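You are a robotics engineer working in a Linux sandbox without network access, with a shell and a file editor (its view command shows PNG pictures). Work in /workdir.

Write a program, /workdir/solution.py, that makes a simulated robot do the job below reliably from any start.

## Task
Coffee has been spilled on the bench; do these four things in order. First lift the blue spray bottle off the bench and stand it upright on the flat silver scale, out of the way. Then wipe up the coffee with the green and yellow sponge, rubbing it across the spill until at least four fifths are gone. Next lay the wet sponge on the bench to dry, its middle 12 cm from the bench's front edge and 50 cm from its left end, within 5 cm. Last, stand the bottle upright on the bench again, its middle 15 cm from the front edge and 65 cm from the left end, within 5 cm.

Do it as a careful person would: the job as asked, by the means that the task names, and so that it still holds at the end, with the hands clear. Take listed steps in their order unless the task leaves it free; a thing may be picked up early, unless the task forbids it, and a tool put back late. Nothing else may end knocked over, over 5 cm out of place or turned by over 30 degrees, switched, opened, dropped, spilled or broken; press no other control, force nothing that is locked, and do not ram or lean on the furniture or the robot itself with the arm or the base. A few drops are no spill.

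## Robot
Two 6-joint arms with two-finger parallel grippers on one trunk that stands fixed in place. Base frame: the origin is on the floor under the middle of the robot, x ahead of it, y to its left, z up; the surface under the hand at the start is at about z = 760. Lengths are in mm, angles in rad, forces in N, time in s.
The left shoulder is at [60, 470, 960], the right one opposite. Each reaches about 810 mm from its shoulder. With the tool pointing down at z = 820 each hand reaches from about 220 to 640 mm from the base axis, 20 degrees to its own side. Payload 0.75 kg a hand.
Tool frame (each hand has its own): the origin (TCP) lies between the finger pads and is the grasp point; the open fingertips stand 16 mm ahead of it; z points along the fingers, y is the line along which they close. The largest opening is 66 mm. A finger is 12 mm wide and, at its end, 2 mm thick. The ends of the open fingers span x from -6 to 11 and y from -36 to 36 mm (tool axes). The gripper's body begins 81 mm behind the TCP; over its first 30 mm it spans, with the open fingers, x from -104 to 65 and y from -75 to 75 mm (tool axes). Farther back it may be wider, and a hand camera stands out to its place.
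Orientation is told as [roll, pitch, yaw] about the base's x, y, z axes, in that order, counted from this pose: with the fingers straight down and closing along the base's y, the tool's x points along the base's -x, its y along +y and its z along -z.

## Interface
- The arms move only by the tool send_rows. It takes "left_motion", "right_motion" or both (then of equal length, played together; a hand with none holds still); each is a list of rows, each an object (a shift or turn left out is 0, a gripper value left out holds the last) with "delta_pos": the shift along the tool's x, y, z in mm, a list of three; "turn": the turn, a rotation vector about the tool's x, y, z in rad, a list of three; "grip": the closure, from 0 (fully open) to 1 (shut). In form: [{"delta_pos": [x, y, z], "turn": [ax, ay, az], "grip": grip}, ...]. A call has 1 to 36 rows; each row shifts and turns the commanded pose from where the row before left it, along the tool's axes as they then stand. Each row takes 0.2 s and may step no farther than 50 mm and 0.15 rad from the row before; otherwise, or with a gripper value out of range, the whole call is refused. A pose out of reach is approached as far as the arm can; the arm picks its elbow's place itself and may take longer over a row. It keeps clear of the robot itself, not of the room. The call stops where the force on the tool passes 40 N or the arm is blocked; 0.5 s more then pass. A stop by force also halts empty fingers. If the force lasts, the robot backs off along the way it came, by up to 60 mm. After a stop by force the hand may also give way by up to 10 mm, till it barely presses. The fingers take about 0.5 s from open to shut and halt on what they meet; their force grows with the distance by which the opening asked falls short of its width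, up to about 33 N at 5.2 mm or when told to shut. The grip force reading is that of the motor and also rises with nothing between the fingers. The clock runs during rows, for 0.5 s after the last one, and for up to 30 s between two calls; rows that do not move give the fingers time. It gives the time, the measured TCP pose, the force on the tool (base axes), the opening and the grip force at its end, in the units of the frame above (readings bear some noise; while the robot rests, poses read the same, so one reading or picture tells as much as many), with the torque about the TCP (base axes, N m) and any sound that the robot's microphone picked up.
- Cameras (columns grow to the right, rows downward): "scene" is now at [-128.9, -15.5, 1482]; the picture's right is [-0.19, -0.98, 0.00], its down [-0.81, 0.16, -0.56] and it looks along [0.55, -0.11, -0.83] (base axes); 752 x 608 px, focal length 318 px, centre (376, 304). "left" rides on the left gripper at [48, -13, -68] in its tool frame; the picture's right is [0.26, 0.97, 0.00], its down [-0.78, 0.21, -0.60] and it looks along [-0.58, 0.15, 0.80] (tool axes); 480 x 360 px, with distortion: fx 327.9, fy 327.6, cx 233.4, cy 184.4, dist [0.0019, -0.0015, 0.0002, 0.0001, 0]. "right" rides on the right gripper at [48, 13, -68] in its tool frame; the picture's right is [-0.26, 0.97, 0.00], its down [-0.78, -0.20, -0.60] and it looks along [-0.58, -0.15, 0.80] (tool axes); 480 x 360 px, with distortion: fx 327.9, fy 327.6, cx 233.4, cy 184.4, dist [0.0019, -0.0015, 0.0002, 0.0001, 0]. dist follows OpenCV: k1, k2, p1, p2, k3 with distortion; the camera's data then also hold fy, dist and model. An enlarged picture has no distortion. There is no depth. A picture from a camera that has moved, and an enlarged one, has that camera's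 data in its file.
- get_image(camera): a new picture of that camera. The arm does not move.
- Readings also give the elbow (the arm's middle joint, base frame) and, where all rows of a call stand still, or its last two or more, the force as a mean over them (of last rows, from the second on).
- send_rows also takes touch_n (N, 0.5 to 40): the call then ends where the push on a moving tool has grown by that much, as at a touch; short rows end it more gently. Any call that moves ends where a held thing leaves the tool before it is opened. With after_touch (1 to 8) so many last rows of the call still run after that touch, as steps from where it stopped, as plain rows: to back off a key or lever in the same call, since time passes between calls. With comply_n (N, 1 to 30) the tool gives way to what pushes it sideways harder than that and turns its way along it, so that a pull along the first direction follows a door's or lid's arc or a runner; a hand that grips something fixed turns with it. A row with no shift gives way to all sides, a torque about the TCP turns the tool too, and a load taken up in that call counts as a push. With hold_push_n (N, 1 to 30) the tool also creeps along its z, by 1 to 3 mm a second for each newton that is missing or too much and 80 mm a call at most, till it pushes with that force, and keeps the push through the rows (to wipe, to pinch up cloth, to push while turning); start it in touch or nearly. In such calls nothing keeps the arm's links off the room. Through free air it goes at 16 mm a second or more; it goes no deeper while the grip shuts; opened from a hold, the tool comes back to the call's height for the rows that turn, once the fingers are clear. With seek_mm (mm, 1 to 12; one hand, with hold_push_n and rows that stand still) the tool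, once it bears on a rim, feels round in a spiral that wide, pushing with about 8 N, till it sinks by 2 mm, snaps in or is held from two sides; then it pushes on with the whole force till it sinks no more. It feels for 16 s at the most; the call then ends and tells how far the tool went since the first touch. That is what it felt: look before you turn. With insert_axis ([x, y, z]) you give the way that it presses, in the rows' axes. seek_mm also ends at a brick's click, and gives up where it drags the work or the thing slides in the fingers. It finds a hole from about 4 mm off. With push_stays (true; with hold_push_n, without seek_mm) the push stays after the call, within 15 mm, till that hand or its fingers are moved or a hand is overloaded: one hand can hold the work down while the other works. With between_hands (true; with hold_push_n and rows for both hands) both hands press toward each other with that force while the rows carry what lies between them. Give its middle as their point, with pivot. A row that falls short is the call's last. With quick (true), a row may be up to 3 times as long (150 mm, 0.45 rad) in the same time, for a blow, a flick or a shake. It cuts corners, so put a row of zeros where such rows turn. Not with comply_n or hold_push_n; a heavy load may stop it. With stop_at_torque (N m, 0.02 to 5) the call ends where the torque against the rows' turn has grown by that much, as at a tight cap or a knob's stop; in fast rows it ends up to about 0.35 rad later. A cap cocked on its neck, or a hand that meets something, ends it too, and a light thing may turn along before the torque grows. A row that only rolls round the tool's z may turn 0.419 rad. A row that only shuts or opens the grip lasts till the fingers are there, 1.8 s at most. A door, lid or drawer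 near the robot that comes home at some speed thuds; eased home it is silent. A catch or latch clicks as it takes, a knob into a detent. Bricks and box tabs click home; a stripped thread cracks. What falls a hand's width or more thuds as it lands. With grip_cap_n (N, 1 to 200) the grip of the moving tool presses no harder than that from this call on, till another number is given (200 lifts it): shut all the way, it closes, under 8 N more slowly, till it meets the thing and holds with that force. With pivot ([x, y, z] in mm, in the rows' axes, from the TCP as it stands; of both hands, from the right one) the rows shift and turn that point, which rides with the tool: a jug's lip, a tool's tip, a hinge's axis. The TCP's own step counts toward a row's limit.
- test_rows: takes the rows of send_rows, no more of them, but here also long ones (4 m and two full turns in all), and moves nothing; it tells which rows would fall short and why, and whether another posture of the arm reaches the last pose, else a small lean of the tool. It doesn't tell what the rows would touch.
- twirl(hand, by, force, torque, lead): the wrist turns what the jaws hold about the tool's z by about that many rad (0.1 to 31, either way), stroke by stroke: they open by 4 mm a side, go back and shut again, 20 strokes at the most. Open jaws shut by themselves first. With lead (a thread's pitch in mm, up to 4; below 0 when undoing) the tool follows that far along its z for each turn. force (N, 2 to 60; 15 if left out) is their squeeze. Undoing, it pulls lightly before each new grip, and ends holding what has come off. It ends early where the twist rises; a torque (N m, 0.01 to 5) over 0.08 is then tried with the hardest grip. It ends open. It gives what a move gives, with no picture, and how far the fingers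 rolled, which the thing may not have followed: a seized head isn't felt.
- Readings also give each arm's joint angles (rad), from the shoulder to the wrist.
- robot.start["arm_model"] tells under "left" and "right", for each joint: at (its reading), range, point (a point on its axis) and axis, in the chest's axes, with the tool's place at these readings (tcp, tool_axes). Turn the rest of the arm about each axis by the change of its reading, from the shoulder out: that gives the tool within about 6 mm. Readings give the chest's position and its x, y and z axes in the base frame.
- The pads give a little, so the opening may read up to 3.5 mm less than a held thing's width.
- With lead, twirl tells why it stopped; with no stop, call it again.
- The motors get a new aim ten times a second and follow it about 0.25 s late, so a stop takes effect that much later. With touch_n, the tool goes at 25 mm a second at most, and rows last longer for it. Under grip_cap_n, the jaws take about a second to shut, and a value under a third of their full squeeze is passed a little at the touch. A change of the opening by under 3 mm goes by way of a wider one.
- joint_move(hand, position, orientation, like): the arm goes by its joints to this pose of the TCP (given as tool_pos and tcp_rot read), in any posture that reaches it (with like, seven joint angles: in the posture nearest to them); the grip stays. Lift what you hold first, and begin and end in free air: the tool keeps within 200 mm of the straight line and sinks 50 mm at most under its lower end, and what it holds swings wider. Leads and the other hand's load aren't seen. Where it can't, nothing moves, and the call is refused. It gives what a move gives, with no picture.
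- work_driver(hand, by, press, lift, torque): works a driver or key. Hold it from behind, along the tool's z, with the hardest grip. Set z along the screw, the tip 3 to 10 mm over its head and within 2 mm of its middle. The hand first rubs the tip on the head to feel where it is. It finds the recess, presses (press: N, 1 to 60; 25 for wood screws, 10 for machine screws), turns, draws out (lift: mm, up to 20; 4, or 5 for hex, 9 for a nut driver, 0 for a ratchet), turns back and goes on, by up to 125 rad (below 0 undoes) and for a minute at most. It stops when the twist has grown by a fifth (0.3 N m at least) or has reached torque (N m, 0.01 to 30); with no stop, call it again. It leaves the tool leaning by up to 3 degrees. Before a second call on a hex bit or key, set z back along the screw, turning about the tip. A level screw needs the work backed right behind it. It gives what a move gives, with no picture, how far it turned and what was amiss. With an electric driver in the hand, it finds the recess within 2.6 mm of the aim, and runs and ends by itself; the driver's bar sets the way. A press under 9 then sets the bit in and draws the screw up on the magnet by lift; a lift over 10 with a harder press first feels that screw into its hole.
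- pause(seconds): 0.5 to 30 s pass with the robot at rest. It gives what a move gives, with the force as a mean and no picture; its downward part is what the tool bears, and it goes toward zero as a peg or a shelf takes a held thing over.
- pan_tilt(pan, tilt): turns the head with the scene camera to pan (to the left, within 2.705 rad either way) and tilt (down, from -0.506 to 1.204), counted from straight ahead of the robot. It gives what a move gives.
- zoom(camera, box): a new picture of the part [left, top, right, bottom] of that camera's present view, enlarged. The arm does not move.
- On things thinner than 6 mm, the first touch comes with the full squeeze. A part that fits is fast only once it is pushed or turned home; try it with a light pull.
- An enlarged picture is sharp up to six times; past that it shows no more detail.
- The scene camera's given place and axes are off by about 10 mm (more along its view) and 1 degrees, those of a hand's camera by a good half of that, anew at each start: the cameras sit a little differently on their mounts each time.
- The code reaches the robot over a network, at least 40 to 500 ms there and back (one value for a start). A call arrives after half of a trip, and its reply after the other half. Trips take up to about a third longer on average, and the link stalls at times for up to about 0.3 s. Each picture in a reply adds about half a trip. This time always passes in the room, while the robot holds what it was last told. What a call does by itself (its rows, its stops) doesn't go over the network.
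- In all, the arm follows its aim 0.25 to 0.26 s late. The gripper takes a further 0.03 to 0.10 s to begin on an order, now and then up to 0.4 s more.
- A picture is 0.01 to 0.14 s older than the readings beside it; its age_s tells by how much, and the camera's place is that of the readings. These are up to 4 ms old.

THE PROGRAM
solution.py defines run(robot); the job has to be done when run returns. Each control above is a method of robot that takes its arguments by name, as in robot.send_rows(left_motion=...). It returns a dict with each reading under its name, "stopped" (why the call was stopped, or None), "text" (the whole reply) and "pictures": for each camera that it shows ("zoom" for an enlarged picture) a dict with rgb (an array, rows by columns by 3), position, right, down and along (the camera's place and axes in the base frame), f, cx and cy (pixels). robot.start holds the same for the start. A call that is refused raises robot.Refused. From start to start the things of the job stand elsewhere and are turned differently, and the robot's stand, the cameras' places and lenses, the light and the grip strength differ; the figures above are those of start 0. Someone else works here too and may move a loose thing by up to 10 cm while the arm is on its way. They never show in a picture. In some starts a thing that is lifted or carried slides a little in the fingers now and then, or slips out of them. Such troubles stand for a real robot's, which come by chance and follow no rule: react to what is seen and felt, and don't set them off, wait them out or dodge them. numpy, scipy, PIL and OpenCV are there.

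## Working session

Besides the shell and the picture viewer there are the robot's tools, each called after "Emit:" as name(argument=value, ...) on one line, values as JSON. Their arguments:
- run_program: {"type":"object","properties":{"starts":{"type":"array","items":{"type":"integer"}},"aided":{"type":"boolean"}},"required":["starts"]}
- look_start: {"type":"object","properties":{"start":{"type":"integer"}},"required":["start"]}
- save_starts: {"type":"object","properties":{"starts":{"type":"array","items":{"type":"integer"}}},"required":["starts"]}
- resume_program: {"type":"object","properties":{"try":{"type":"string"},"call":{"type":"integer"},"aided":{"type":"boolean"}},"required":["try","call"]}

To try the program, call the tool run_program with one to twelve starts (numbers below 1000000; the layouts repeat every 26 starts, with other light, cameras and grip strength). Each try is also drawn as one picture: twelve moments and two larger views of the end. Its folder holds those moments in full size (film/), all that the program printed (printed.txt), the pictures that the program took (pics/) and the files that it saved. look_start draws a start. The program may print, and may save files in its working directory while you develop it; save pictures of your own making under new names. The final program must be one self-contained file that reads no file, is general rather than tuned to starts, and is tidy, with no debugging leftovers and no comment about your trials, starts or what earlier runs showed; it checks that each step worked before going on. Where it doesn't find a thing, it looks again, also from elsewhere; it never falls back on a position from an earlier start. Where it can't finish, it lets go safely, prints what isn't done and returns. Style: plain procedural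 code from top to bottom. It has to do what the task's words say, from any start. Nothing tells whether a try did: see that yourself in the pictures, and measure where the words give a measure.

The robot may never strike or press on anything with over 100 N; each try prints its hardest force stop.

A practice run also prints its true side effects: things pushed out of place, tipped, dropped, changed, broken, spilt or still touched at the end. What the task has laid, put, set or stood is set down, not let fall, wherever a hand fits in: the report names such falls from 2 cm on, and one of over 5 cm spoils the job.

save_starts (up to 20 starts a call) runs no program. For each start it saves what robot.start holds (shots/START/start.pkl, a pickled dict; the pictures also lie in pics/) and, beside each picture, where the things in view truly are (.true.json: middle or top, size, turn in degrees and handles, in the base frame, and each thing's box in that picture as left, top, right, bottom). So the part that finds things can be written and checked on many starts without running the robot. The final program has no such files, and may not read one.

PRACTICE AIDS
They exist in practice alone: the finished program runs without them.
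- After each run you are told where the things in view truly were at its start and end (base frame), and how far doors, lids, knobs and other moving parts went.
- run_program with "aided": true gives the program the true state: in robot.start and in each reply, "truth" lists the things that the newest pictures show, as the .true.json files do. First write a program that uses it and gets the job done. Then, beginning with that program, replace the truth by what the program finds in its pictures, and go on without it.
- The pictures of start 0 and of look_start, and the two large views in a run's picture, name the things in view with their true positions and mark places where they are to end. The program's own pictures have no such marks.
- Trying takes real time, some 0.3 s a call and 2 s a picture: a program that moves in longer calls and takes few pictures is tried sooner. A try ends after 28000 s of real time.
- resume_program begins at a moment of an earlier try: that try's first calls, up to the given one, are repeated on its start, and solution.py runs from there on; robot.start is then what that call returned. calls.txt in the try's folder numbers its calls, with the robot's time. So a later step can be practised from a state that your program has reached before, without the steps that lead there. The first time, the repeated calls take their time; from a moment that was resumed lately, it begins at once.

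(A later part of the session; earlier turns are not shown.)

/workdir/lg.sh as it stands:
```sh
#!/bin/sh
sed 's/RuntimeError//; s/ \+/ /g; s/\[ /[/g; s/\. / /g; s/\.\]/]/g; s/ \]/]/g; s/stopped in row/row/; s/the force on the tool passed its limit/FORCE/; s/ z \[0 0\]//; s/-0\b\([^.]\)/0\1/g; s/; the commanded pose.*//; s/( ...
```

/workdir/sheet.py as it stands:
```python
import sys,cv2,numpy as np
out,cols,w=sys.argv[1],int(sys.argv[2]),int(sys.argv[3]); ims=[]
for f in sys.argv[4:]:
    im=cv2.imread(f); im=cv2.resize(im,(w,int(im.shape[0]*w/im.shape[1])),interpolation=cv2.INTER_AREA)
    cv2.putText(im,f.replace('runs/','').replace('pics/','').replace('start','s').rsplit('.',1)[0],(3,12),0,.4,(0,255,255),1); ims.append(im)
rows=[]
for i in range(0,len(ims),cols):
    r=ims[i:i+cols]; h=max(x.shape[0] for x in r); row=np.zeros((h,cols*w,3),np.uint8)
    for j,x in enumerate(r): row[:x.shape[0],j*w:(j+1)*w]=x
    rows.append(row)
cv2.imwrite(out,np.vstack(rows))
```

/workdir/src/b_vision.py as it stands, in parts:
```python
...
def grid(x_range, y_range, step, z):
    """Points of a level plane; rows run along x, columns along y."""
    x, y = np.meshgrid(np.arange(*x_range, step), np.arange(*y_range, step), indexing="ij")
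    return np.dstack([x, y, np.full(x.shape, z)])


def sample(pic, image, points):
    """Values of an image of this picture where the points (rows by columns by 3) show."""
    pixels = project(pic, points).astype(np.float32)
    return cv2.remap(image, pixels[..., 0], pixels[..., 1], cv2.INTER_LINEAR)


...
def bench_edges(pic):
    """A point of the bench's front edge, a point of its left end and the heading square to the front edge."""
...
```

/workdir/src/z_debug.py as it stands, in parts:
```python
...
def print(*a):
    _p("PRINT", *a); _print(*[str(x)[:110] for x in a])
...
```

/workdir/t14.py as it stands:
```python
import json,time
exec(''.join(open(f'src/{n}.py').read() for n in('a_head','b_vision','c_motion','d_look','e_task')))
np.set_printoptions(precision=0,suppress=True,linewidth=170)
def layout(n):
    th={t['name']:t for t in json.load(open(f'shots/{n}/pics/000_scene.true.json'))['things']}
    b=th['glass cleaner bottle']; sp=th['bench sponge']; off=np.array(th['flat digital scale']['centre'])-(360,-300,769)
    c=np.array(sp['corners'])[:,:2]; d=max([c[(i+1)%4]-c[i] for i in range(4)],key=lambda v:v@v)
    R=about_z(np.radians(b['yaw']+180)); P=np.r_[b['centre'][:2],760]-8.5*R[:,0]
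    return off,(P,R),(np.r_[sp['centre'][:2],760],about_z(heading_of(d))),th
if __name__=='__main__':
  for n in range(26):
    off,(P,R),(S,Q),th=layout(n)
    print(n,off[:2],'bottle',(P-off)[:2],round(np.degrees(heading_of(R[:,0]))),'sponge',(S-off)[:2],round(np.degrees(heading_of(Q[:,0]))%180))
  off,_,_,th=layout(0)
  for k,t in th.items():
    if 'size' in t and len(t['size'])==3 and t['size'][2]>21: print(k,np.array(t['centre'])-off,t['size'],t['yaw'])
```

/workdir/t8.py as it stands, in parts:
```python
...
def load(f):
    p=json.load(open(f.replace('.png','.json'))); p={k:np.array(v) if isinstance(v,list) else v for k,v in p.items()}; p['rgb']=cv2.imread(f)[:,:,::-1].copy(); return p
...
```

Emit:
run_program(starts=[0,10,18,19,2], aided=true)

```text
start 0: the program ran to its end; ended at 162 s after 98 calls; force stops 0; side effects: none; picture: runs/017_start0/film.png
truly, at the start (base frame, mm): glass cleaner bottle middle [436.0, -102.0, 872.0], turned 76.0 degrees; flat digital scale pan top [378.0, -300.0, 778.0], turned -90.0 degrees; bench sponge middle [333.0, 193.0, 776.0]; bench front top [410.0, -450.0, 760.0], turned -90.0 degrees; glass cleaner bottle trigger middle [428.0, -132.0, 940.0], turned to -0.0 degrees (shut 0.0, open 20.0); flat digital scale middle [360.0, -300.0, 769.0], turned -90.0 degrees; flat digital scale tare button middle [274.0, -355.0, 779.0], slid to -0.0 (shut 0.0, open 2.0); black hex nut middle [520.0, -183.0, 767.0], turned -70.0 degrees; undersize washer middle [519.0, -222.0, 765.0], turned -90.0 degrees; thin hex bolt middle [516.0, -142.0, 768.0], turned -12.0 degrees; blue goods tray middle [540.0, -180.0, 771.0], turned -90.0 degrees; large washer middle [560.0, -220.0, 765.0], turned -90.0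 degrees; long hex bolt middle [560.0, -140.0, 769.0], turned 10.0 degrees; clear lot key middle [625.0, -81.0, 804.0], slid to -0.0 (shut 0.0, open 4.0); pen middle [525.0, 0.0, 765.0], turned -94.0 degrees; grey console cable middle [635.0, -235.0, 765.0]
truly, at the end (base frame, mm): glass cleaner bottle middle [368.0, -99.0, 872.0], turned 78.0 degrees; flat digital scale pan top [378.0, -300.0, 778.0], turned -90.0 degrees; bench sponge middle [331.0, 51.0, 776.0]; bench front top [410.0, -450.0, 760.0], turned -90.0 degrees; blue dust cloth middle [350.0, 389.0, 764.0], its own corners [[234.0, 493.0, 764.0], [245.0, 276.0, 763.0], [463.0, 287.0, 767.0], [453.0, 502.0, 765.0]], 100% lying open; flat digital scale tare button middle [274.0, -355.0, 779.0], slid to -0.0 (shut 0.0, open 2.0); flat digital scale middle [360.0, -300.0, 769.0], turned -90.0 degrees; old yellow lot card middle [528.0, 420.0, 760.0], its own corners [[493.0, 485.0, 760.0], [487.0, 358.0, 760.0], [563.0, 354.0, 760.0], [569.0, 481.0, 760.0]], 100% lying open; glass cleaner bottle trigger middle [362.0, -129.0, 940.0], turned to -0.0 degrees (shut 0.0, open 20.0); red reject tray middle [594.0, -512.0, 774.0], turned -90.0 degrees; green pass tray middle [594.0, -435.0, 774.0], turned -90.0 degrees; white lot card middle [620.0, 380.0, 760.0], turned -86.0 degrees; ink pad middle [528.0, 210.0, 767.0], turned -90.0 degrees
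truly, parts that move: glass cleaner bottle trigger turns from 0 (shut) to 20 (open) degrees: -0 at the start, -0 to -0 on the way, -0 at the end; flat digital scale tare button slides from 0 (shut) to 2 (open) mm: -0 at the start, -0 to -0 on the way, -0 at the end; clear lot key slides from 0 (shut) to 4 (open) mm: -0 at the start, -0 to -0 on the way, -0 at the end; add to lot key slides from 0 (shut) to 4 (open) mm: -0 at the start, -0 to -0 on the way, -0 at the end; field knob turns from -35 (shut) to 35 (open) degrees: -35 at the start, -35 to -35 on the way, -35 at the end; measure key slides from 0 (shut) to 4 (open) mm: -0 at the start, -0 to -0 on the way, -0 at the end; top lamp switch turns from -22 (shut) to 22 (open) degrees: 22 at the start, 22 to 22 on the way, 22 at the end; ink pad lid turns from 0 (shut) to 182 (open) degrees: 182 at the start, 182 to 182 on the way, 182 at the end
All four steps are done.

start 10: the program ran to its end; ended at 317 s after 178 calls; force stops 0; side effects: none; picture: runs/017_start10/film.png
truly, at the start (base frame, mm): glass cleaner bottle middle [479.0, 15.0, 872.0], turned -6.0 degrees; flat digital scale pan top [428.0, -150.0, 778.0], turned -90.0 degrees; bench sponge middle [493.0, 204.0, 776.0]; bench front top [460.0, -300.0, 760.0], turned -90.0 degrees; glass cleaner bottle trigger middle [448.0, 18.0, 940.0], turned to -0.0 degrees (shut 0.0, open 20.0); flat digital scale middle [410.0, -150.0, 769.0], turned -90.0 degrees; flat digital scale tare button middle [324.0, -205.0, 779.0], slid to -0.0 (shut 0.0, open 2.0); undersize washer middle [569.0, -72.0, 765.0], turned -90.0 degrees; black hex nut middle [570.0, -33.0, 767.0], turned -70.0 degrees; thin hex bolt middle [566.0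, 8.0, 768.0], turned -12.0 degrees; blue goods tray middle [590.0, -30.0, 771.0], turned -90.0 degrees; large washer middle [610.0, -70.0, 765.0], turned -90.0 degrees; long hex bolt middle [610.0, 10.0, 769.0], turned 10.0 degrees; pen middle [575.0, 150.0, 765.0], turned -94.0 degrees; clear lot key middle [675.0, 69.0, 804.0], slid to -0.0 (shut 0.0, open 4.0); grey console cable middle [685.0, -84.0, 765.0]
truly, at the end (base frame, mm): glass cleaner bottle middle [414.0, 81.0, 872.0], turned -99.0 degrees; flat digital scale pan top [428.0, -150.0, 778.0], turned -90.0 degrees; bench sponge middle [380.0, 214.0, 776.0]; bench front top [460.0, -300.0, 760.0], turned -90.0 degrees; blue dust cloth middle [400.0, 539.0, 764.0], its own corners [[284.0, 643.0, 764.0], [295.0, 426.0, 763.0], [513.0, 437.0, 767.0], [503.0, 652.0, 765.0]], 100% lying open; glass cleaner bottle trigger middle [419.0, 111.0, 940.0], turned to -0.0 degrees (shut 0.0, open 20.0); flat digital scale tare button middle [324.0, -205.0, 779.0], slid to -0.0 (shut 0.0, open 2.0); ink pad middle [578.0, 360.0, 767.0], turned -90.0 degrees; old yellow lot card middle [578.0, 570.0, 760.0], its own corners [[543.0, 635.0, 760.0], [537.0, 509.0, 760.0], [613.0, 505.0, 760.0], [619.0, 631.0, 760.0]], 100% lying open
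truly, parts that move: glass cleaner bottle trigger turns from 0 (shut) to 20 (open) degrees: -0 at the start, -0 to -0 on the way, -0 at the end; flat digital scale tare button slides from 0 (shut) to 2 (open) mm: -0 at the start, -0 to -0 on the way, -0 at the end; clear lot key slides from 0 (shut) to 4 (open) mm: -0 at the start, -0 to -0 on the way, -0 at the end; add to lot key slides from 0 (shut) to 4 (open) mm: -0 at the start, -0 to -0 on the way, -0 at the end; measure key slides from 0 (shut) to 4 (open) mm: -0 at the start, -0 to -0 on the way, -0 at the end; field knob turns from -35 (shut) to 35 (open) degrees: -35 at the start, -35 to -35 on the way, -35 at the end; count key slides from 0 (shut) to 4 (open) mm: -0 at the start, -0 to -0 on the way, -0 at the end; back light switch turns from -22 (shut) to 22 (open) degrees: 22 at the start, 22 to 22 on the way, 22 at the end
Starting afresh, as the bottle slid in the fingers
All four steps are done.

start 18: the program ran to its end; ended at 221 s after 141 calls; force stops 0; side effects: none; picture: runs/017_start18/film.png
truly, at the start (base frame, mm): glass cleaner bottle middle [494.0, 76.0, 872.0], turned -96.0 degrees; flat digital scale pan top [428.0, -150.0, 778.0], turned -90.0 degrees; bench sponge middle [505.0, 197.0, 776.0]; bench front top [460.0, -300.0, 760.0], turned -90.0 degrees; glass cleaner bottle trigger middle [497.0, 107.0, 940.0], turned to -0.0 degrees (shut 0.0, open 20.0); flat digital scale middle [410.0, -150.0, 769.0], turned -90.0 degrees; flat digital scale tare button middle [324.0, -205.0, 779.0], slid to -0.0 (shut 0.0, open 2.0); black hex nut middle [570.0, -33.0, 767.0], turned -70.0 degrees; undersize washer middle [569.0, -72.0, 765.0], turned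 -90.0 degrees; thin hex bolt middle [566.0, 8.0, 768.0], turned -12.0 degrees; blue goods tray middle [590.0, -30.0, 771.0], turned -90.0 degrees; pen middle [575.0, 150.0, 765.0], turned -94.0 degrees; large washer middle [610.0, -70.0, 765.0], turned -90.0 degrees; ink pad middle [578.0, 360.0, 767.0], turned -90.0 degrees; long hex bolt middle [610.0, 10.0, 769.0], turned 10.0 degrees; count key middle [675.0, 231.0, 804.0], slid to -0.0 (shut 0.0, open 4.0)
truly, at the end (base frame, mm): glass cleaner bottle middle [411.0, 53.0, 872.0], turned -103.0 degrees; flat digital scale pan top [428.0, -150.0, 778.0], turned -90.0 degrees; bench sponge middle [370.0, 194.0, 776.0]; bench front top [460.0, -300.0, 760.0], turned -90.0 degrees; blue dust cloth middle [400.0, 539.0, 764.0], its own corners [[284.0, 643.0, 764.0], [295.0, 426.0, 763.0], [513.0, 437.0, 767.0], [503.0, 652.0, 765.0]], 100% lying open; glass cleaner bottle trigger middle [418.0, 83.0, 940.0], turned to -0.0 degrees (shut 0.0, open 20.0); flat digital scale tare button middle [324.0, -205.0, 779.0], slid to -0.0 (shut 0.0, open 2.0); ink pad middle [578.0, 360.0, 767.0], turned -90.0 degrees; old yellow lot card middle [578.0, 570.0, 760.0], its own corners [[544.0, 635.0, 760.0], [537.0, 508.0, 760.0], [613.0, 504.0, 760.0], [619.0, 631.0, 760.0]], 100% lying open
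truly, parts that move: glass cleaner bottle trigger turns from 0 (shut) to 20 (open) degrees: -0 at the start, -0 to -0 on the way, -0 at the end; flat digital scale tare button slides from 0 (shut) to 2 (open) mm: -0 at the start, -0 to -0 on the way, -0 at the end; count key slides from 0 (shut) to 4 (open) mm: -0 at the start, -0 to -0 on the way, -0 at the end; clear lot key slides from 0 (shut) to 4 (open) mm: -0 at the start, -0 to -0 on the way, -0 at the end; measure key slides from 0 (shut) to 4 (open) mm: -0 at the start, -0 to -0 on the way, -0 at the end; add to lot key slides from 0 (shut) to 4 (open) mm: -0 at the start, -0 to -0 on the way, -0 at the end; main switch turns from -22 (shut) to 22 (open) degrees: 22 at the start, 22 to 22 on the way, 22 at the end; back light switch turns from -22 (shut) to 22 (open) degrees: 22 at the start, 22 to 22 on the way, 22 at the end
All four steps are done.

start 19: the program ran to its end; ended at 203 s after 185 calls; force stops 0; side effects: sponge was laid on the spill, not wiped over it; picture: runs/017_start19/film.png
truly, at the start (base frame, mm): glass cleaner bottle middle [477.0, 2.0, 872.0], turned 24.0 degrees; flat digital scale pan top [428.0, -150.0, 778.0], turned -90.0 degrees; bench sponge middle [378.0, 202.0, 776.0]; bench front top [460.0, -300.0, 760.0], turned -90.0 degrees; glass cleaner bottle trigger middle [449.0, -10.0, 940.0], turned to -0.0 degrees (shut 0.0, open 20.0); flat digital scale middle [410.0, -150.0, 769.0], turned -90.0 degrees; flat digital scale tare button middle [324.0, -205.0, 779.0], slid to -0.0 (shut 0.0, open 2.0); undersize washer middle [569.0, -72.0, 765.0], turned -90.0 degrees; black hex nut middle [570.0, -33.0, 767.0], turned -70.0 degrees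; blue goods tray middle [590.0, -30.0, 771.0], turned -90.0 degrees; large washer middle [610.0, -70.0, 765.0], turned -90.0 degrees; long hex bolt middle [610.0, 10.0, 769.0], turned 10.0 degrees; pen middle [575.0, 150.0, 765.0], turned -94.0 degrees; clear lot key middle [675.0, 69.0, 804.0], slid to -0.0 (shut 0.0, open 4.0); grey console cable middle [685.0, -85.0, 765.0]; add to lot key middle [675.0, 123.0, 804.0], slid to -0.0 (shut 0.0, open 4.0)
truly, at the end (base frame, mm): glass cleaner bottle middle [424.0, -149.0, 890.0], turned 29.0 degrees; bench sponge middle [370.0, 216.0, 793.0]; bench front top [460.0, -300.0, 760.0], turned -90.0 degrees; blue dust cloth middle [400.0, 539.0, 764.0], its own corners [[284.0, 643.0, 764.0], [295.0, 426.0, 763.0], [513.0, 437.0, 767.0], [503.0, 652.0, 765.0]], 100% lying open; glass cleaner bottle trigger middle [397.0, -163.0, 958.0], turned to -0.0 degrees (shut 0.0, open 20.0); ink pad middle [578.0, 360.0, 767.0], turned -90.0 degrees; old yellow lot card middle [578.0, 570.0, 760.0], its own corners [[544.0, 635.0, 760.0], [537.0, 508.0, 760.0], [613.0, 504.0, 760.0], [619.0, 631.0, 760.0]], 100% lying open
truly, parts that move: glass cleaner bottle trigger turns from 0 (shut) to 20 (open) degrees: -0 at the start, -0 to -0 on the way, -0 at the end; flat digital scale tare button slides from 0 (shut) to 2 (open) mm: -0 at the start, -0 to -0 on the way, -0 at the end; clear lot key slides from 0 (shut) to 4 (open) mm: -0 at the start, -0 to -0 on the way, -0 at the end; add to lot key slides from 0 (shut) to 4 (open) mm: -0 at the start, -0 to -0 on the way, -0 at the end; field knob turns from -35 (shut) to 35 (open) degrees: -35 at the start, -35 to -35 on the way, -35 at the end; measure key slides from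 0 (shut) to 4 (open) mm: -0 at the start, -0 to -0 on the way, -0 at the end; top lamp switch turns from -22 (shut) to 22 (open) degrees: 22 at the start, 22 to 22 on the way, 22 at the end; count key slides from 0 (shut) to 4 (open) mm: -0 at the start, -0 to -0 on the way, -0 at the end
Starting afresh, as the sponge is not where it was seen
Starting afresh, as the sponge was not found
Starting afresh, as the sponge was not found
Starting afresh, as the sponge was not found
Starting afresh, as the sponge was not found
Starting afresh, as the sponge was not found
Starting afresh, as the sponge was not found
Starting afresh, as the sponge was not found
Not done: wipe up the coffee; lay the sponge in its place; stand the bottle in its place

start 2: the program ran to its end; ended at 251 s after 134 calls; force stops 0; side effects: none; picture: runs/017_start2/film.png
truly, at the start (base frame, mm): glass cleaner bottle middle [440.0, 117.0, 872.0], turned -71.0 degrees; flat digital scale pan top [378.0, -100.0, 778.0], turned -90.0 degrees; bench sponge middle [348.0, 229.0, 776.0]; bench front top [410.0, -250.0, 760.0], turned -90.0 degrees; glass cleaner bottle trigger middle [430.0, 146.0, 940.0], turned to -0.0 degrees (shut 0.0, open 20.0); flat digital scale middle [360.0, -100.0, 769.0], turned -90.0 degrees; flat digital scale tare button middle [274.0, -155.0, 779.0], slid to -0.0 (shut 0.0, open 2.0); undersize washer middle [519.0, -22.0, 765.0], turned -90.0 degrees; black hex nut middle [520.0, 17.0, 767.0], turned -70.0 degrees; thin hex bolt middle [516.0, 58.0, 768.0], turned -12.0 degrees; blue goods tray middle [540.0, 20.0, 771.0], turned -90.0 degrees; large washer middle [560.0, -20.0, 765.0], turned -90.0 degrees; long hex bolt middle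 [560.0, 60.0, 769.0], turned 10.0 degrees; grey console cable middle [635.0, -35.0, 765.0]; pen middle [525.0, 200.0, 765.0], turned -94.0 degrees; ink pad middle [528.0, 410.0, 767.0], turned -90.0 degrees
truly, at the end (base frame, mm): glass cleaner bottle middle [364.0, 98.0, 872.0], turned -101.0 degrees; flat digital scale pan top [378.0, -100.0, 778.0], turned -90.0 degrees; bench sponge middle [337.0, 258.0, 776.0]; bench front top [410.0, -250.0, 760.0], turned -90.0 degrees; blue dust cloth middle [350.0, 589.0, 764.0], its own corners [[234.0, 693.0, 764.0], [245.0, 476.0, 763.0], [463.0, 487.0, 767.0], [453.0, 702.0, 765.0]], 100% lying open; glass cleaner bottle trigger middle [370.0, 128.0, 940.0], turned to -0.0 degrees (shut 0.0, open 20.0); ink pad middle [528.0, 410.0, 767.0], turned -90.0 degrees; old yellow lot card middle [528.0, 620.0, 760.0], its own corners [[494.0, 685.0, 760.0], [487.0, 558.0, 760.0], [563.0, 554.0, 760.0], [569.0, 681.0, 760.0]], 100% lying open; ink pad lid middle [602.0, 410.0, 765.0], turned to 182.0 degrees (shut 0.0, open 182.0)
truly, parts that move: glass cleaner bottle trigger turns from 0 (shut) to 20 (open) degrees: -0 at the start, -0 to -0 on the way, -0 at the end; flat digital scale tare button slides from 0 (shut) to 2 (open) mm: -0 at the start, -0 to -0 on the way, -0 at the end; ink pad lid turns from 0 (shut) to 182 (open) degrees: 182 at the start, 182 to 182 on the way, 182 at the end; count key slides from 0 (shut) to 4 (open) mm: -0 at the start, -0 to -0 on the way, -0 at the end; measure key slides from 0 (shut) to 4 (open) mm: -0 at the start, -0 to -0 on the way, -0 at the end; top lamp switch turns from -22 (shut) to 22 (open) degrees: 22 at the start, 22 to 22 on the way, 22 at the end; add to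 lot key slides from 0 (shut) to 4 (open) mm: -0 at the start, -0 to -0 on the way, -0 at the end; clear lot key slides from 0 (shut) to 4 (open) mm: -0 at the start, -0 to -0 on the way, -0 at the end
All four steps are done.
```

```bash
cd /workdir && ./lg.sh 017_start19 | sed -n '/find_sponge/,$p' | head -16; echo; ./lg.sh 017_start10 | sed -n '/find_sponge/,$p' | sed -n '/find_bottle/,$p' | cut -c1-150; ls runs/017_start19/*.jpg
```

```text
[101.9 c73] find_sponge -> ([384.1 193.1 760], <yaw 40.0>) fit14 q [100 69] err [6.1 -8.9 0]
[101.9 c73] plan_grip -> (0.42, left, 0.00, 0.35, -0.79) 
[109.2 c74] move l at [328.8 154.7 1043.1] err [3.1 0 -6.9] rot 1.1 w 502 F [-9 17 -8] op 66.0
[111.7 c75] move l at [326.9 154.5 877.7] err [1.2 -0.2 -4.8] rot 0.9 w 434 F [3 -5 6] op 66.0
[111.7 c76] measure -> ([372.8 202.7 758.5], <yaw 40.9 z [1.2 1.3]>) d [-11.3 9.5 -1.5] in tool [-31.7 6.2 104.8] fit15 q [98 59] err [-5.2 0.7 -1.5]
[114.2 c77] move l at [357.2 191.7 831.8] err [-1 1.6 -7.6] rot 1.0 w 412 F [3 -4 7] op 66.0
[114.2 c78] measure -> ([373.5 202.8 758.8], <yaw 41.2 z [1.1 1.3]>) d [0.7 0.1 0.4] in tool [-5.4 -2.7 45.1] fit16 q [99 0] err [-4.5 0.8 -1.2]
[119.9 c82] move l at [379.2 191.5 827.8] err [0.2 -0.3 0.7] rot 0.2 w 474 F [12 -14 -7] op 66.0
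[123.1 c84] move l at [379.1 191.7 807.5] err [0.1 -0.1 0.4] rot 0.3 w 472 F [-8 8 4] op 66.0
[125.7 c86] move l at [371.5 200.8 805.4] err [-0.9 1.5 -1.7] rot 0.6 w 462 F [2 -1 -9] op 66.0
[130.2 c88] move l at [367.2 205.3 800.4] err [0.7 -0.7 2.8] rot 0.6 w 400 F [0 0 4] op 66.0
[132.9 c90] move l at [365.8 207.5 784.5] err [-0.1 0.7 -1.1] rot 0.1 w 398 F [-5 8 4] op 66.0
[132.9 c91] measure RAISED ('the sponge is not where it was seen') fit17 q [6 28] 
[132.9 c91] PRINT Starting afresh, as the sponge is not where it was seen
[134.8 c92] set_grip -> 66.00 [365 206.5 783.4] 0.1
[136.5 c93] move l at [351.6 198.3 840.1] err [-1.2 2.4 -4.2] rot 0.7 w 405 F [-1 3 -10] op 66.0

[264.2 c151] find_bottle -> ([423.3 -132.1 778], <yaw 95.3>) fit25 q [92 75] err [4.5 8.4 0.5]
[264.2 c151] plan_grip -> (1.00, right, 0.00, 1.16, 1.31) 
[272.0 c152] move r at [353.4 -266.3 1038.6] err [-1.6 -0.7 -1.4] rot 0.7 w 408 F [-12 -8 -5] op 65.8
[272.0 c153] measure -> ([437.1 -128.1 777], <yaw 90.3 z [0.8 -0.9]>) d [13.8 4 -1] in tool [-137.3 -10.9 101.1] fit26 q [75 74] err [19 12.4 -0.4]
[276.8 c154] move r at [436.1 -214.8 1037.4] err [-1.5 1.9 -1.6] rot 0.2 w 415 F [-16 -1 -1] op 65.8
[278.6 c155] move r at [438.8 -216 984.9] err [1.2 0.7 2.6] rot 0.5 w 401 F [3 1 6] op 65.8
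[278.6 c156] measure -> ([435.1 -125.3 780.2], <yaw 90.3 z [1.5 -2.3]>) d [-2 2.8 3.3] in tool [-35.4 2.7 83.5] fit27 q [90 63] err [17 15.2 3.1]
[284.2 c158] move r at [437 -123.9 984.5] err [1.9 0.4 -1.7] rot 0.4 w 423 F [-6 0 -6] op 65.8
[285.8 c159] set_grip -> 23.00 [437 -124 984.9] 23.1
[285.8 c160] sight_bottle -> ([430.6 -130.6 778], <yaw 90.0 z [0 0]>) d [-15.2 -13.7 0] fit28 q [62 78] err [6.6 8.9 -0.5] tilt 3
[287.6 c161] move r at [437.5 -124.6 986.2] err [0.5 -0.6 -10.7] rot 1.4 w 426 F [-4 0 -8] op 23.0
[290.4 c163] move r at [437.7 -123.9 1007.9] err [0.7 0.1 -1] rot 0.4 w 431 F [0 0 -16] op 23.0
[290.4 c164] sight_bottle -> ([428.1 -115.7 798.6], <yaw 88.4 z [0.8 -4.5]>) d [-3.2 14.8 -2.4] fit29 q [64 79] err [4.9 9.9 -1.6] tilt 4
[295.3 c165] move r at [427 92.6 1018.7] err [-0.4 1 9.8] rot 1.3 w 515 F [-13 -19 -3] op 23.0
[295.3 c166] sight_bottle -> ([427.7 115.4 809.8], <yaw 75.5 z [-2.2 -6.5]>) d [7.1 29.4 -2] fit30 q [50 83] err [8.4 14.9 -2.5] tilt 5
[298.9 c167] move r at [422.8 65.6 967.8] err [2.5 3.4 -9.1] rot 0.9 w 483 F [16 20 -12] op 23.0
[300.1 c168] move r at [422.5 65.3 968] err [-0.3 -0.3 5.2] rot 0.6 w 481 F [7 9 -2] op 23.0
[301.3 c169] move r at [422 65.7 968] err [-0.8 0.1 5] rot 0.4 w 481 F [-10 -14 -4] op 23.0
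[302.5 c170] move r at [422.8 66.1 968.2] err [0 0.5 5.2] rot 0.8 w 481 F [-10 -10 0] op 23.0
[303.7 c171] move r at [422.2 66.3 967.9] err [-0.6 0.7 4.7] rot 0.5 w 483 F [-9 -12 0] op 23.0
[305.1 c172] move r at [422.8 66.6 967.5] err [0 1 4.6] rot 0.6 w 483 F [0 1 4] op 23.0
[305.1 c172] lower_till_borne 
[306.5 c173] set_grip -> 65.50 [422.4 66.5 966.8] 0.1
[308.5 c174] move r at [407 5.2 1000.4] err [0.9 0.8 -3.7] rot 0.4 w 436 F [12 15 -5] op 65.5
[310.0 c175] move r at [407.6 2.1 1050.2] err [0.6 -3.1 0.2] rot 0.4 w 450 F [0 -1 -9] op 65.5
[316.2 c176] move r at [309.9 -502.2 1068.3] err [-0.1 -2.2 -1.7] rot 2.3 w 398 F [-11 2 -9] op 65.5
[316.2 c178] find_bottle -> ([418.1 86.7 760], <yaw 77.3>) fit31 q [87 80] err [6 13.9 0.5]
[316.2 c178] PRINT All four steps are done.
runs/017_start19/fit_00.jpg
runs/017_start19/fit_01.jpg
runs/017_start19/fit_02.jpg
runs/017_start19/fit_03.jpg
runs/017_start19/fit_04.jpg
runs/017_start19/fit_05.jpg
runs/017_start19/fit_06.jpg
runs/017_start19/fit_07.jpg
runs/017_start19/fit_08.jpg
runs/017_start19/fit_09.jpg
runs/017_start19/fit_10.jpg
runs/017_start19/fit_11.jpg
runs/017_start19/fit_12.jpg
runs/017_start19/fit_13.jpg
runs/017_start19/fit_14.jpg
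runs/017_start19/fit_15.jpg
runs/017_start19/fit_16.jpg
runs/017_start19/fit_17.jpg
runs/017_start19/fit_18.jpg
runs/017_start19/fit_19.jpg
runs/017_start19/fit_20.jpg
runs/017_start19/fit_21.jpg
runs/017_start19/fit_22.jpg
runs/017_start19/fit_23.jpg
runs/017_start19/fit_24.jpg
```

```bash
cd /workdir && python3 sheet.py /tmp/s.png 3 430 runs/017_start19/fit_15.jpg runs/017_start19/fit_16.jpg runs/017_start19/fit_17.jpg runs/017_start10/fit_28.jpg runs/017_start10/fit_29.jpg runs/017_start10/fit_30.jpg; ./lg.sh 017_start10 | grep -v "move . at" | cut -c1-150 | head -36; for s in 0 18 2; do ./lg.sh 017_start$s | grep -B7 -A1 "set_grip -> [45]" | cut -c1-150; done
```

```text
[15.4 c7] find_scale -> ([412.5 -137.5 778], <yaw 0.0>) 
[15.4 c9] find_bottle -> ([494.8 26.9 760], <yaw 175.2>) fit0 q [88 83] err [7.3 12.6 0.5]
[15.4 c9] plan_grip -> (6.15, left, 3.14, 1.33, -0.79) 
[15.4 c9] plan_grip -> (0.94, left, 3.14, 1.16, -1.57) 
[24.4 c11] measure -> ([490 23.1 756.4], <yaw 173.3 z [1.8 -0.9]>) d [-4.8 -3.9 -3.6] in tool [-126 -5.2 96.1] fit1 q [75 83] err [2.5 9.1 -2.8]
[30.8 c14] measure -> ([505.9 32.9 759.6], <yaw 175.1 z [0.6 -1.6]>) d [15.9 9.9 3.2] in tool [-47.4 13 94.1] fit2 q [59 84] err [18.4 18.6 0.2]
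[40.8 c19] set_grip -> 23.90 [505.3 32.4 967.5] 22.9
[40.8 c20] sight_bottle -> ([486.2 26.7 760], <yaw 175.6>) d [-19.6 -6.2 0] fit3 q [0 63] err [-1.2 9.3 -0.5] tilt 1
[46.0 c24] sight_bottle -> ([525.4 35 778.9], <yaw 177.3 z [-9.9 -2.2]>) d [40.4 8.7 -23.9] fit4 q [0 78] err [16.6 12 -28.8] tilt 2
[46.0 c24] PRINT Starting afresh, as the bottle slid in the fingers
[64.9 c39] lower_till_borne 
[66.4 c40] set_grip -> 66.00 [502.9 33 957.4] 0.0
[75.0 c43] let_go 
[75.0 c44] find_scale -> ([412.5 -137.5 778], <yaw 0.0>) 
[75.0 c46] find_bottle -> ([499.2 27.3 760], <yaw 174.0>) fit5 q [88 83] err [7.7 13.2 0.5]
[75.0 c46] plan_grip -> (6.15, left, 3.14, 1.33, -0.79) 
[75.0 c46] plan_grip -> (1.15, left, 3.14, 0.99, -1.57) 
[81.3 c48] measure -> ([494.7 20.3 757.5], <yaw 172.4 z [2 -1.2]>) d [-4.5 -7 -2.5] in tool [-129.3 -9.5 98.7] fit6 q [80 90] err [3.2 6.5 -1.7]
[87.4 c51] measure -> ([508.8 31.9 758.4], <yaw 173.6 z [2.1 -1.8]>) d [14.2 11.6 0.9] in tool [-45.7 14.9 89] fit7 q [75 83] err [17.4 17.8 -0.8]
[96.0 c55] set_grip -> 23.90 [508.4 31.2 960.2] 22.9
[96.0 c56] sight_bottle -> ([495.1 29.1 760], <yaw 174.1 z [0 0]>) d [6 3.5 0] fit8 q [0 77] err [3.7 12 -0.5] tilt 1
[101.3 c60] sight_bottle -> ([520.8 37.1 790.5], <yaw 176.7 z [-6.8 -2.1]>) d [25.6 7.6 -10.6] fit9 q [5 82] err [13.1 13.5 -13.8] tilt 1
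[107.4 c62] sight_bottle -> ([473.7 35.6 820.9], <yaw 89.6 z [-7.4 -4.5]>) d [27.1 23.1 3.1] fit10 q [33 76] err [-4.7 9.3 7.8] tilt 4
[109.8 c64] sight_bottle -> ([451.6 24.4 821.8], <yaw 89.1 z [-0.9 -0.6]>) d [2.8 10 1.6] fit11 q [41 77] err [-5 10.7 10.4] tilt 5
[118.2 c69] lower_till_borne 
[120.4 c70] set_grip -> 66.00 [457.8 0.1 970.5] 0.0
[130.2 c74] find_scale -> ([412.5 -135 778], <yaw 0.0>) 
[130.2 c76] find_bottle -> ([451.9 0.2 760], <yaw 87.9>) fit12 q [90 77] err [6.2 11.7 0.5]
[130.2 c76] plan_grip -> (0.60, right, 0.00, 1.16, 1.57) 
[130.2 c76] plan_grip -> (0.64, right, 0.00, 1.33, 1.57) 
[137.4 c78] measure -> ([457.2 -11.6 758.6], <yaw 82.8 z [1.2 -1.2]>) d [5.4 -11.8 -1.4] in tool [-124.4 -12.6 93.1] fit13 q [72 74] err [12.3 -0.2 -0
[144.1 c81] measure -> ([466.9 -5.2 761.2], <yaw 82.8 z [1.4 -2.7]>) d [9.6 6.5 2.7] in tool [-39.6 -8.9 86.4] fit14 q [86 66] err [21.9 6.3 2.1]
[153.8 c86] set_grip -> 23.70 [466.3 -4.8 967.1] 22.5
[153.8 c87] sight_bottle -> ([458.3 0.4 760], <yaw 82.6 z [0 0]>) d [5.2 8.3 0] fit15 q [58 78] err [7.4 11.8 -0.5] tilt 3
[159.0 c91] sight_bottle -> ([465.7 33 803.9], <yaw 81.1 z [-2.2 -9.6]>) d [7.7 32.9 -1.4] fit16 q [64 80] err [5.7 12.4 0.2] tilt 9
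[162.6 c93] sight_bottle -> ([436.3 -104.4 809.7], <yaw 92.1 z [-2 -10.1]>) d [5.7 30.6 0.7] fit17 q [65 75] err [6.1 9.1 1.8] tilt 10
[63.0 c41] measure -> ([333 197.3 761], <yaw 145.2 z [-0.3 0.5]>) d [-0.5 3.3 0.2] in tool [3.8 1.7 45.5] fit9 q [99 0] err [0 4.3 1]
[68.0 c44] move l at [320.5 192 825.9] err [-0.7 0.5 -2.3] rot 0.7 w 303 F [3 -9 -9] op 65.9
[69.9 c45] move l at [321.5 190.8 810.8] err [0.3 -0.7 2.6] rot 0.4 w 300 F [-1 -2 6] op 65.9
[71.4 c46] move l at [327.4 198.5 808.2] err [0.5 -1.2 0] rot 0.4 w 296 F [0 -3 5] op 65.9
[77.2 c49] move l at [332.5 206.5 800.4] err [0.7 -0.2 1.7] rot 0.2 w 279 F [9 -9 -8] op 65.9
[80.2 c51] move l at [332.6 207.7 785.2] err [0.3 0.2 -1.5] rot 0.4 w 279 F [-6 8 6] op 65.9
[80.2 c52] measure -> ([338.3 203.9 760.6], <yaw 144.7 z [0.1 0.1]>) d [0.8 0.1 -0.3] in tool [-9.7 0.1 -3] fit10 q [95 66] err [1.3 5.9 0.6]
[83.0 c53] set_grip -> 52.40 [332.9 207 785.6] 4.5
[84.8 c54] move l at [332.5 207.8 804] err [-0.4 0.8 -5.6] rot 0.4 w 281 F [1 -2 -5] op 49.8
[121.8 c80] measure -> ([504.1 195.6 760.7], <yaw 93.9 z [-0.2 -0.2]>) d [0.1 0.3 0.7] in tool [-7.3 1.7 49.1] fit15 q [99 57] err [-0.9 -1.4 0.7]
[125.8 c82] move l at [491.8 197.5 828.4] err [-0.3 0.6 -0.6] rot 0.5 w 439 F [16 -9 -6] op 65.5
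[128.6 c84] move l at [490.1 196 809] err [-2 -0.9 0] rot 0.3 w 437 F [-13 7 4] op 65.5
[129.9 c85] move l at [502.1 197 808.9] err [0.1 -0.6 -0.2] rot 0.3 w 447 F [-16 8 3] op 65.5
[133.1 c86] move l at [511.6 197.5 798.6] err [0.7 -0.7 -1.1] rot 0.5 w 501 F [-18 7 2] op 65.5
[134.5 c87] move l at [511.5 199 786.2] err [-0.4 0.8 -1.5] rot 0.4 w 500 F [-2 1 6] op 65.5
[134.5 c88] measure -> ([511.6 194.8 760.8], <yaw 93.4 z [-0.4 -0.4]>) d [-0.5 -1.3 0.1] in tool [-5.7 -0.2 -5.3] fit16 q [98 66] err [-0.4 -1.2 0.8]
[136.7 c89] set_grip -> 52.20 [511.2 199.4 784.6] 4.4
[138.4 c90] move l at [508.8 200.7 800.8] err [-2.4 1.3 -7.8] rot 1.1 w 501 F [-2 0 -9] op 49.7
[138.4 c77] measure -> ([347.3 233.4 760.9], <yaw -0.5 z [0.1 -0.3]>) d [2.5 -0.7 0.3] in tool [-15.1 -1.9 52.6] fit16 q [99 16] err [-0.7 4.4 0.9]
[142.2 c78] move l at [349.3 244.7 827.2] err [-0.2 -0.5 -2.2] rot 0.2 w 342 F [3 -2 6] op 66.0
[144.3 c79] move l at [349 245.6 808.1] err [-0.5 0.4 -1.3] rot 0.4 w 340 F [0 0 6] op 66.0
[146.1 c80] move l at [350.6 236.5 808.6] err [1.2 1.3 -0.7] rot 0.2 w 345 F [-10 8 2] op 66.0
[149.7 c81] move l at [350.7 226.8 798.8] err [1.4 0.5 -1.1] rot 0.3 w 382 F [-10 9 2] op 66.0
[151.4 c82] move l at [348.8 225.3 786] err [-0.5 0 -1.9] rot 0.3 w 381 F [1 0 6] op 66.0
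[151.4 c83] measure -> ([348.4 225.6 761.3], <yaw -0.2 z [0.4 -0.4]>) d [1.2 0.2 0.4] in tool [0.4 0.4 -7.3] fit17 q [99 0] err [0.4 3.6 1.3]
[154.7 c84] set_grip -> 51.10 [348 225.1 785.2] 4.4
[156.2 c85] move l at [347.6 225 806.1] err [-0.4 -0.1 -3.1] rot 0.5 w 384 F [-1 1 -10] op 51.1
```

View /tmp/s.png

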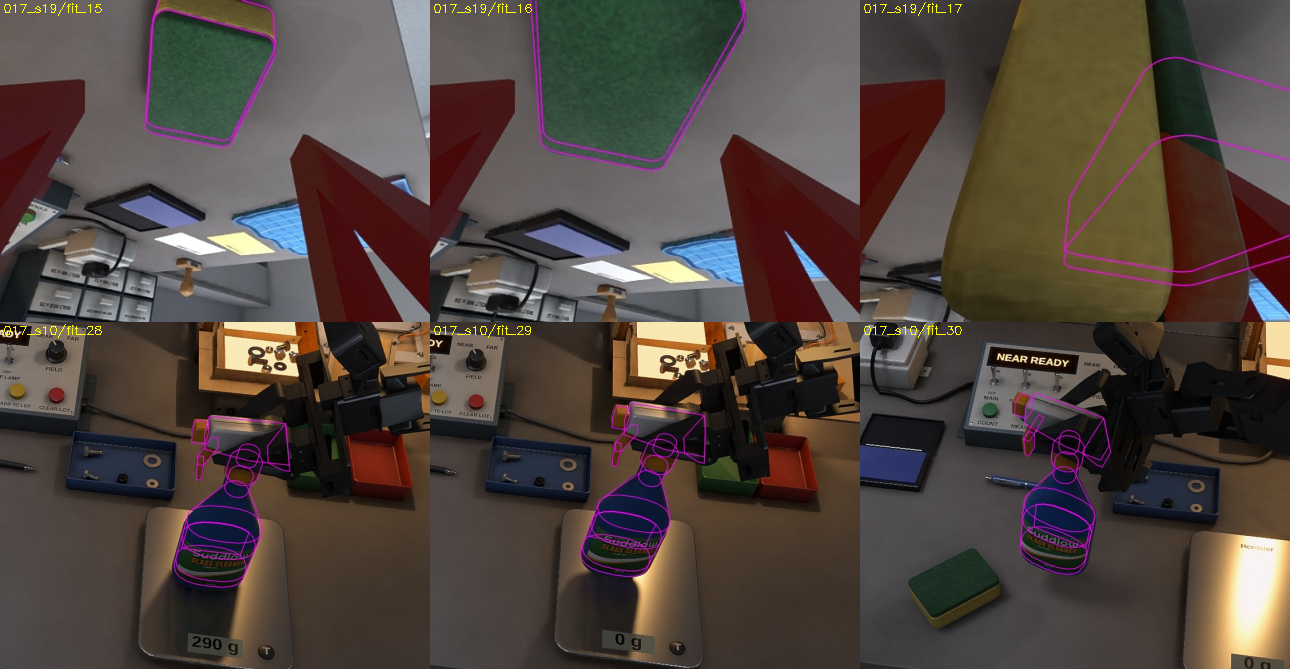

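```bash
cd /workdir && ls runs | tr '\n' ' '; echo; grep -h find_bench runs/01[4-7]*/log.txt; cat x.sh exp/st.py; ls shots | wc -l; ls exp; sed -n 76,80p runs/017_start19/calls.txt
```

```text
002_start1 004_start0 005_start5 005_start7 006_start0 007_start0 008_start0 008_start5 009_start0 010_start0 011_start0 011_start10 011_start18 011_start2 011_start5 011_start7 012_start18 013_start18 014_start0 014_start18 014_start5 014_start7 015_start18 016_start0 016_start10 016_start12 016_start18 017_start0 017_start10 017_start18 017_start19 017_start2 
[  13.0 c4] find_bench -> ([225. 549. 760.], <yaw -0.5 z [ 0. -0.]>) 
[  16.0 c7] find_bench -> ([254.6 696.9 760. ], <yaw 0.9 z [0. 0.]>) 
[  14.4 c6] find_bench -> ([222.1 661.  760. ], <yaw 0.5 z [0. 0.]>) 
[  15.7 c6] find_bench -> ([219. 543. 760.], <yaw 0.0 z [0. 0.]>) 
[  12.9 c4] find_bench -> ([225. 549. 760.], <yaw -0.5 z [ 0. -0.]>) 
[  15.6 c6] find_bench -> ([271. 737. 760.], <yaw 0.0 z [0. 0.]>) 
[  15.1 c5] find_bench -> ([196.9 561.  760. ], <yaw 0.7 z [0. 0.]>) 
[  16.1 c7] find_bench -> ([254.6 696.9 760. ], <yaw 0.9 z [0. 0.]>) 
[  12.9 c4] find_bench -> ([225. 549. 760.], <yaw -0.5 z [ 0. -0.]>) 
[  15.4 c6] find_bench -> ([271. 735. 760.], <yaw 0.0 z [0. 0.]>) 
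[  16.0 c7] find_bench -> ([254.6 696.9 760. ], <yaw 0.9 z [0. 0.]>) 
[  15.6 c6] find_bench -> ([269.9 691.  760. ], <yaw 0.5 z [0. 0.]>) 
[  16.5 c6] find_bench -> ([214.5 743.  760. ], <yaw -0.5 z [ 0. -0.]>) 
#!/bin/sh
cd /workdir; cat src/a_head.py src/b_vision.py src/c_motion.py src/d_look.py "$@" src/z_debug.py > solution.py
START = {'stopped': None, 'clock': 0.0, 'left_tool_pos': [380.2, 248.0, 1026.7], 'left_tcp_rot': [0.005, 0.01, -0.002], 'left_wrist_force': [0.5, -0.8, -0.7], 'left_wrist_torque': [0.01, 0.04, 0.02], 'left_opening': 65.9, 'left_finger_force': 0.1, 'left_joint angles': [0.606, 0.112, 0.0, 1.541, 0.002, 1.499, 0.604], 'left_elbow': [136.0, 416.9, 1251.2], 'right_tool_pos': [349.4, -52.4, 994.9], 'right_tcp_rot': [-0.012, 0.009, 0.0], 'right_wrist_force': [-0.1, 0.9, 0.6], 'right_wrist_torque': [0.02, -0.03, 0.02], 'right_opening': 65.9, 'right_finger_force': 0.1, 'right_joint angles': [0.965, 0.567, 0.0, 0.958, 0.002, 1.632, 0.963], 'right_elbow': [180.1, -295.9, 1181.0], 'chest position': [-0.1, 0.0, 960.1], 'chest axes': [[1.0, -0.0002, 0.0], [0.0002, 1.0, 0.0], [0.0, 0.0, 1.0]], 'head pan, tilt': [-0.178, 0.934], 'arm_model': {'left': {'at': [0.60545, 0.11257, 0.0, 1.54147, 0.00192, 1.49906, 0.60371], 'range': [[-3.05433, 3.05433], [-1.81514, 1.22173], [0.0, 0.0], [0.03491, 3.10669], [-3.05433, 3.05433], [-1.8326, 2.19911], [-3.05433, 3.05433]], 'point': [[60.0, 470.0, -48.0], [60.0, 470.0, 0.0], [60.0, 470.0, 0.0], [136.4, 417.1, 291.4], [300.2, 303.7, 274.8], [382.2, 247.0, 266.5], [381.1, 247.5, 161.7]], 'axis': [[0.0, 0.0, -1.0], [0.5692, 0.8222, 0.0], [0.0, 0.0, 0.0], [0.5692, 0.8222, 0.0], [-0.8194, 0.5672, 0.0831], [0.569, 0.8223, -0.0018], [0.0105, -0.0051, 0.9999]], 'slides': [False, False, False, False, False, False, False], 'tcp':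 [380.1, 248.0, 66.7], 'tool_axes': [[-1.0, 0.0009, 0.0097], [0.0009, 1.0, 0.005], [-0.0097, 0.0051, -0.9999]]}, 'right': {'at': [0.96447, 0.56776, 0.0, 0.95819, 0.00122, 1.63188, 0.9629], 'range': [[-3.05433, 3.05433], [-1.81514, 1.22173], [0.0, 0.0], [0.03491, 3.10669], [-3.05433, 3.05433], [-1.8326, 2.19911], [-3.05433, 3.05433]], 'point': [[60.0, -470.0, -48.1], [60.0, -470.0, 0.0], [60.0, -470.0, 0.0], [180.5, -296.2, 220.9], [294.4, -132.0, 229.9], [351.3, -49.9, 234.4], [350.3, -51.2, 129.7]], 'axis': [[0.0, 0.0, 1.0], [-0.8217, 0.5699, 0.0], [0.0, 0.0, 0.0], [-0.8217, 0.5699, 0.0], [0.5693, 0.8209, 0.0449], [-0.8218, 0.5698, 0.0012], [-0.0102, -0.0125, -0.9999]], 'slides': [False, False, False, False, False, False, False], 'tcp': [349.4, -52.4, 34.7], 'tool_axes': [[-1.0, -0.0008, 0.0094], [-0.0009, 0.9999, -0.0125], [-0.0094, -0.0125, -0.9999]]}}}
26
e1.py
e2.py
e3.py
e4.py
e5.py
e6.py
st.py
76 111.8 s get_image
77 114.2 s send_rows
78 114.3 s get_image
79 116.6 s send_rows
80 117.8 s send_rows
```

```bash
cd /workdir && ls runs/017_start10/pics | head -8; cat exp/e6.py | head -30; cat > t20.py <<'E'
exec(open('t14.py').read().split("if __name__")[0])
import glob,sys
from PIL import Image
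f=sorted(glob.glob('runs/017_start10/pics/*scene.png'))[int(sys.argv[1])]
j=json.load(open(f[:-4]+'.json')); print(f,j)
E
python3 t20.py 1
```

```text
000_left.json
000_left.png
000_right.json
000_right.png
000_scene.json
000_scene.png
008_scene.json
008_scene.png
def raw(robot, hand, cmd, d, n=2):
    goal = (cmd[0] + np.array(d, float), cmd[1])
    r = robot.send_rows(**{hand + "_motion": rows_through([between(cmd, goal, s) for s in np.linspace(0, 1, n + 1)])})
    readings.update(r); pos, rot = tool_pose(hand)
    q = np.array(readings[hand + "_joint angles"])
    _p(f"d{d} at {pos} lag {goal[0] - pos} dq {np.round((joints_for(hand, goal, q) - present_joints(hand)) * 1000)} r {np.linalg.norm((pos - SHOULDER[hand])[:2]):.0f} w {np.linalg.norm(wrist_from_shoulder(hand, pos, rot)):.0f} F {np.round(r[hand + '_wrist_force'])} {np.linalg.norm(r[hand + '_wrist_force']):.0f} T {np.round(r[hand + '_wrist_torque'], 1)} {(r['stopped'] or '')[:70]}")
    return (pos, rot) if r["stopped"] else goal
def run(robot):
    readings.update(START)
    known["arms"] = START["arm_model"]
    readings.update(robot.pause(seconds=0.5))
    hand = "right"; cmd = tool_pose(hand)
    for k in range(10): cmd = raw(robot, hand, cmd, (0, 0, 10))
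    for leg in range(2):
        for k in range(3): cmd = raw(robot, hand, cmd, (-13, -15, 0), 3)
        for d in (-30, 15, 15, 15): cmd = raw(robot, hand, cmd, (0, 0, d), 3)
runs/017_start10/pics/008_scene.png {'position': [-126.5, 12.3, 1484.1], 'right': [0.1504, -0.9886, 0.0], 'down': [-0.8039, -0.1223, -0.582], 'along': [0.5754, 0.0875, -0.8132], 'f': 294.6, 'cx': 376.0, 'cy': 304.0, 'age_s': 0.054}
```

```bash
cd /workdir && cat > t20.py <<'E'
exec(open('t14.py').read().split("if __name__")[0])
import glob,sys
def load(f):
    j=json.load(open(f[:-4]+'.json')); p={k:(np.array(v) if isinstance(v,list) else v) for k,v in j.items()}; p['rgb']=cv2.imread(f)[...,::-1].copy(); return p
if __name__=='__main__':
  out=[]
  for run,off in (('017_start10',(50,150)),('017_start19',(50,150))):
    f=sorted(glob.glob(f'runs/{run}/pics/*scene.png'))[1]; pic=load(f)
    front,end,h=bench_edges(pic); print(front,end,h,pic['f'])
    pts=grid((150,750),(-500,900),1.5,760.); v=sample(pic,pic['rgb'],pts)[...,::-1].copy()
    v=np.uint8(255*(v/255.)**0.6)
    P=lambda p:(int((p[1]+500)/1.5),int((p[0]-150)/1.5))
    cv2.circle(v,P(end),4,(0,0,255)); cv2.circle(v,P(front),4,(0,0,255)); cv2.circle(v,P((220+off[0],550+off[1])),4,(0,255,0))
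    out.append(v[::-1,::-1])
  cv2.imwrite('/tmp/s.png',np.vstack(out))
E
python3 t20.py
```

```text
[271.  50. 760.] [521. 735. 760.] 1.1102230246251565e-16 294.6
[275.  50. 760.] [520. 693. 760.] 0.008000000000000118 305.9
```

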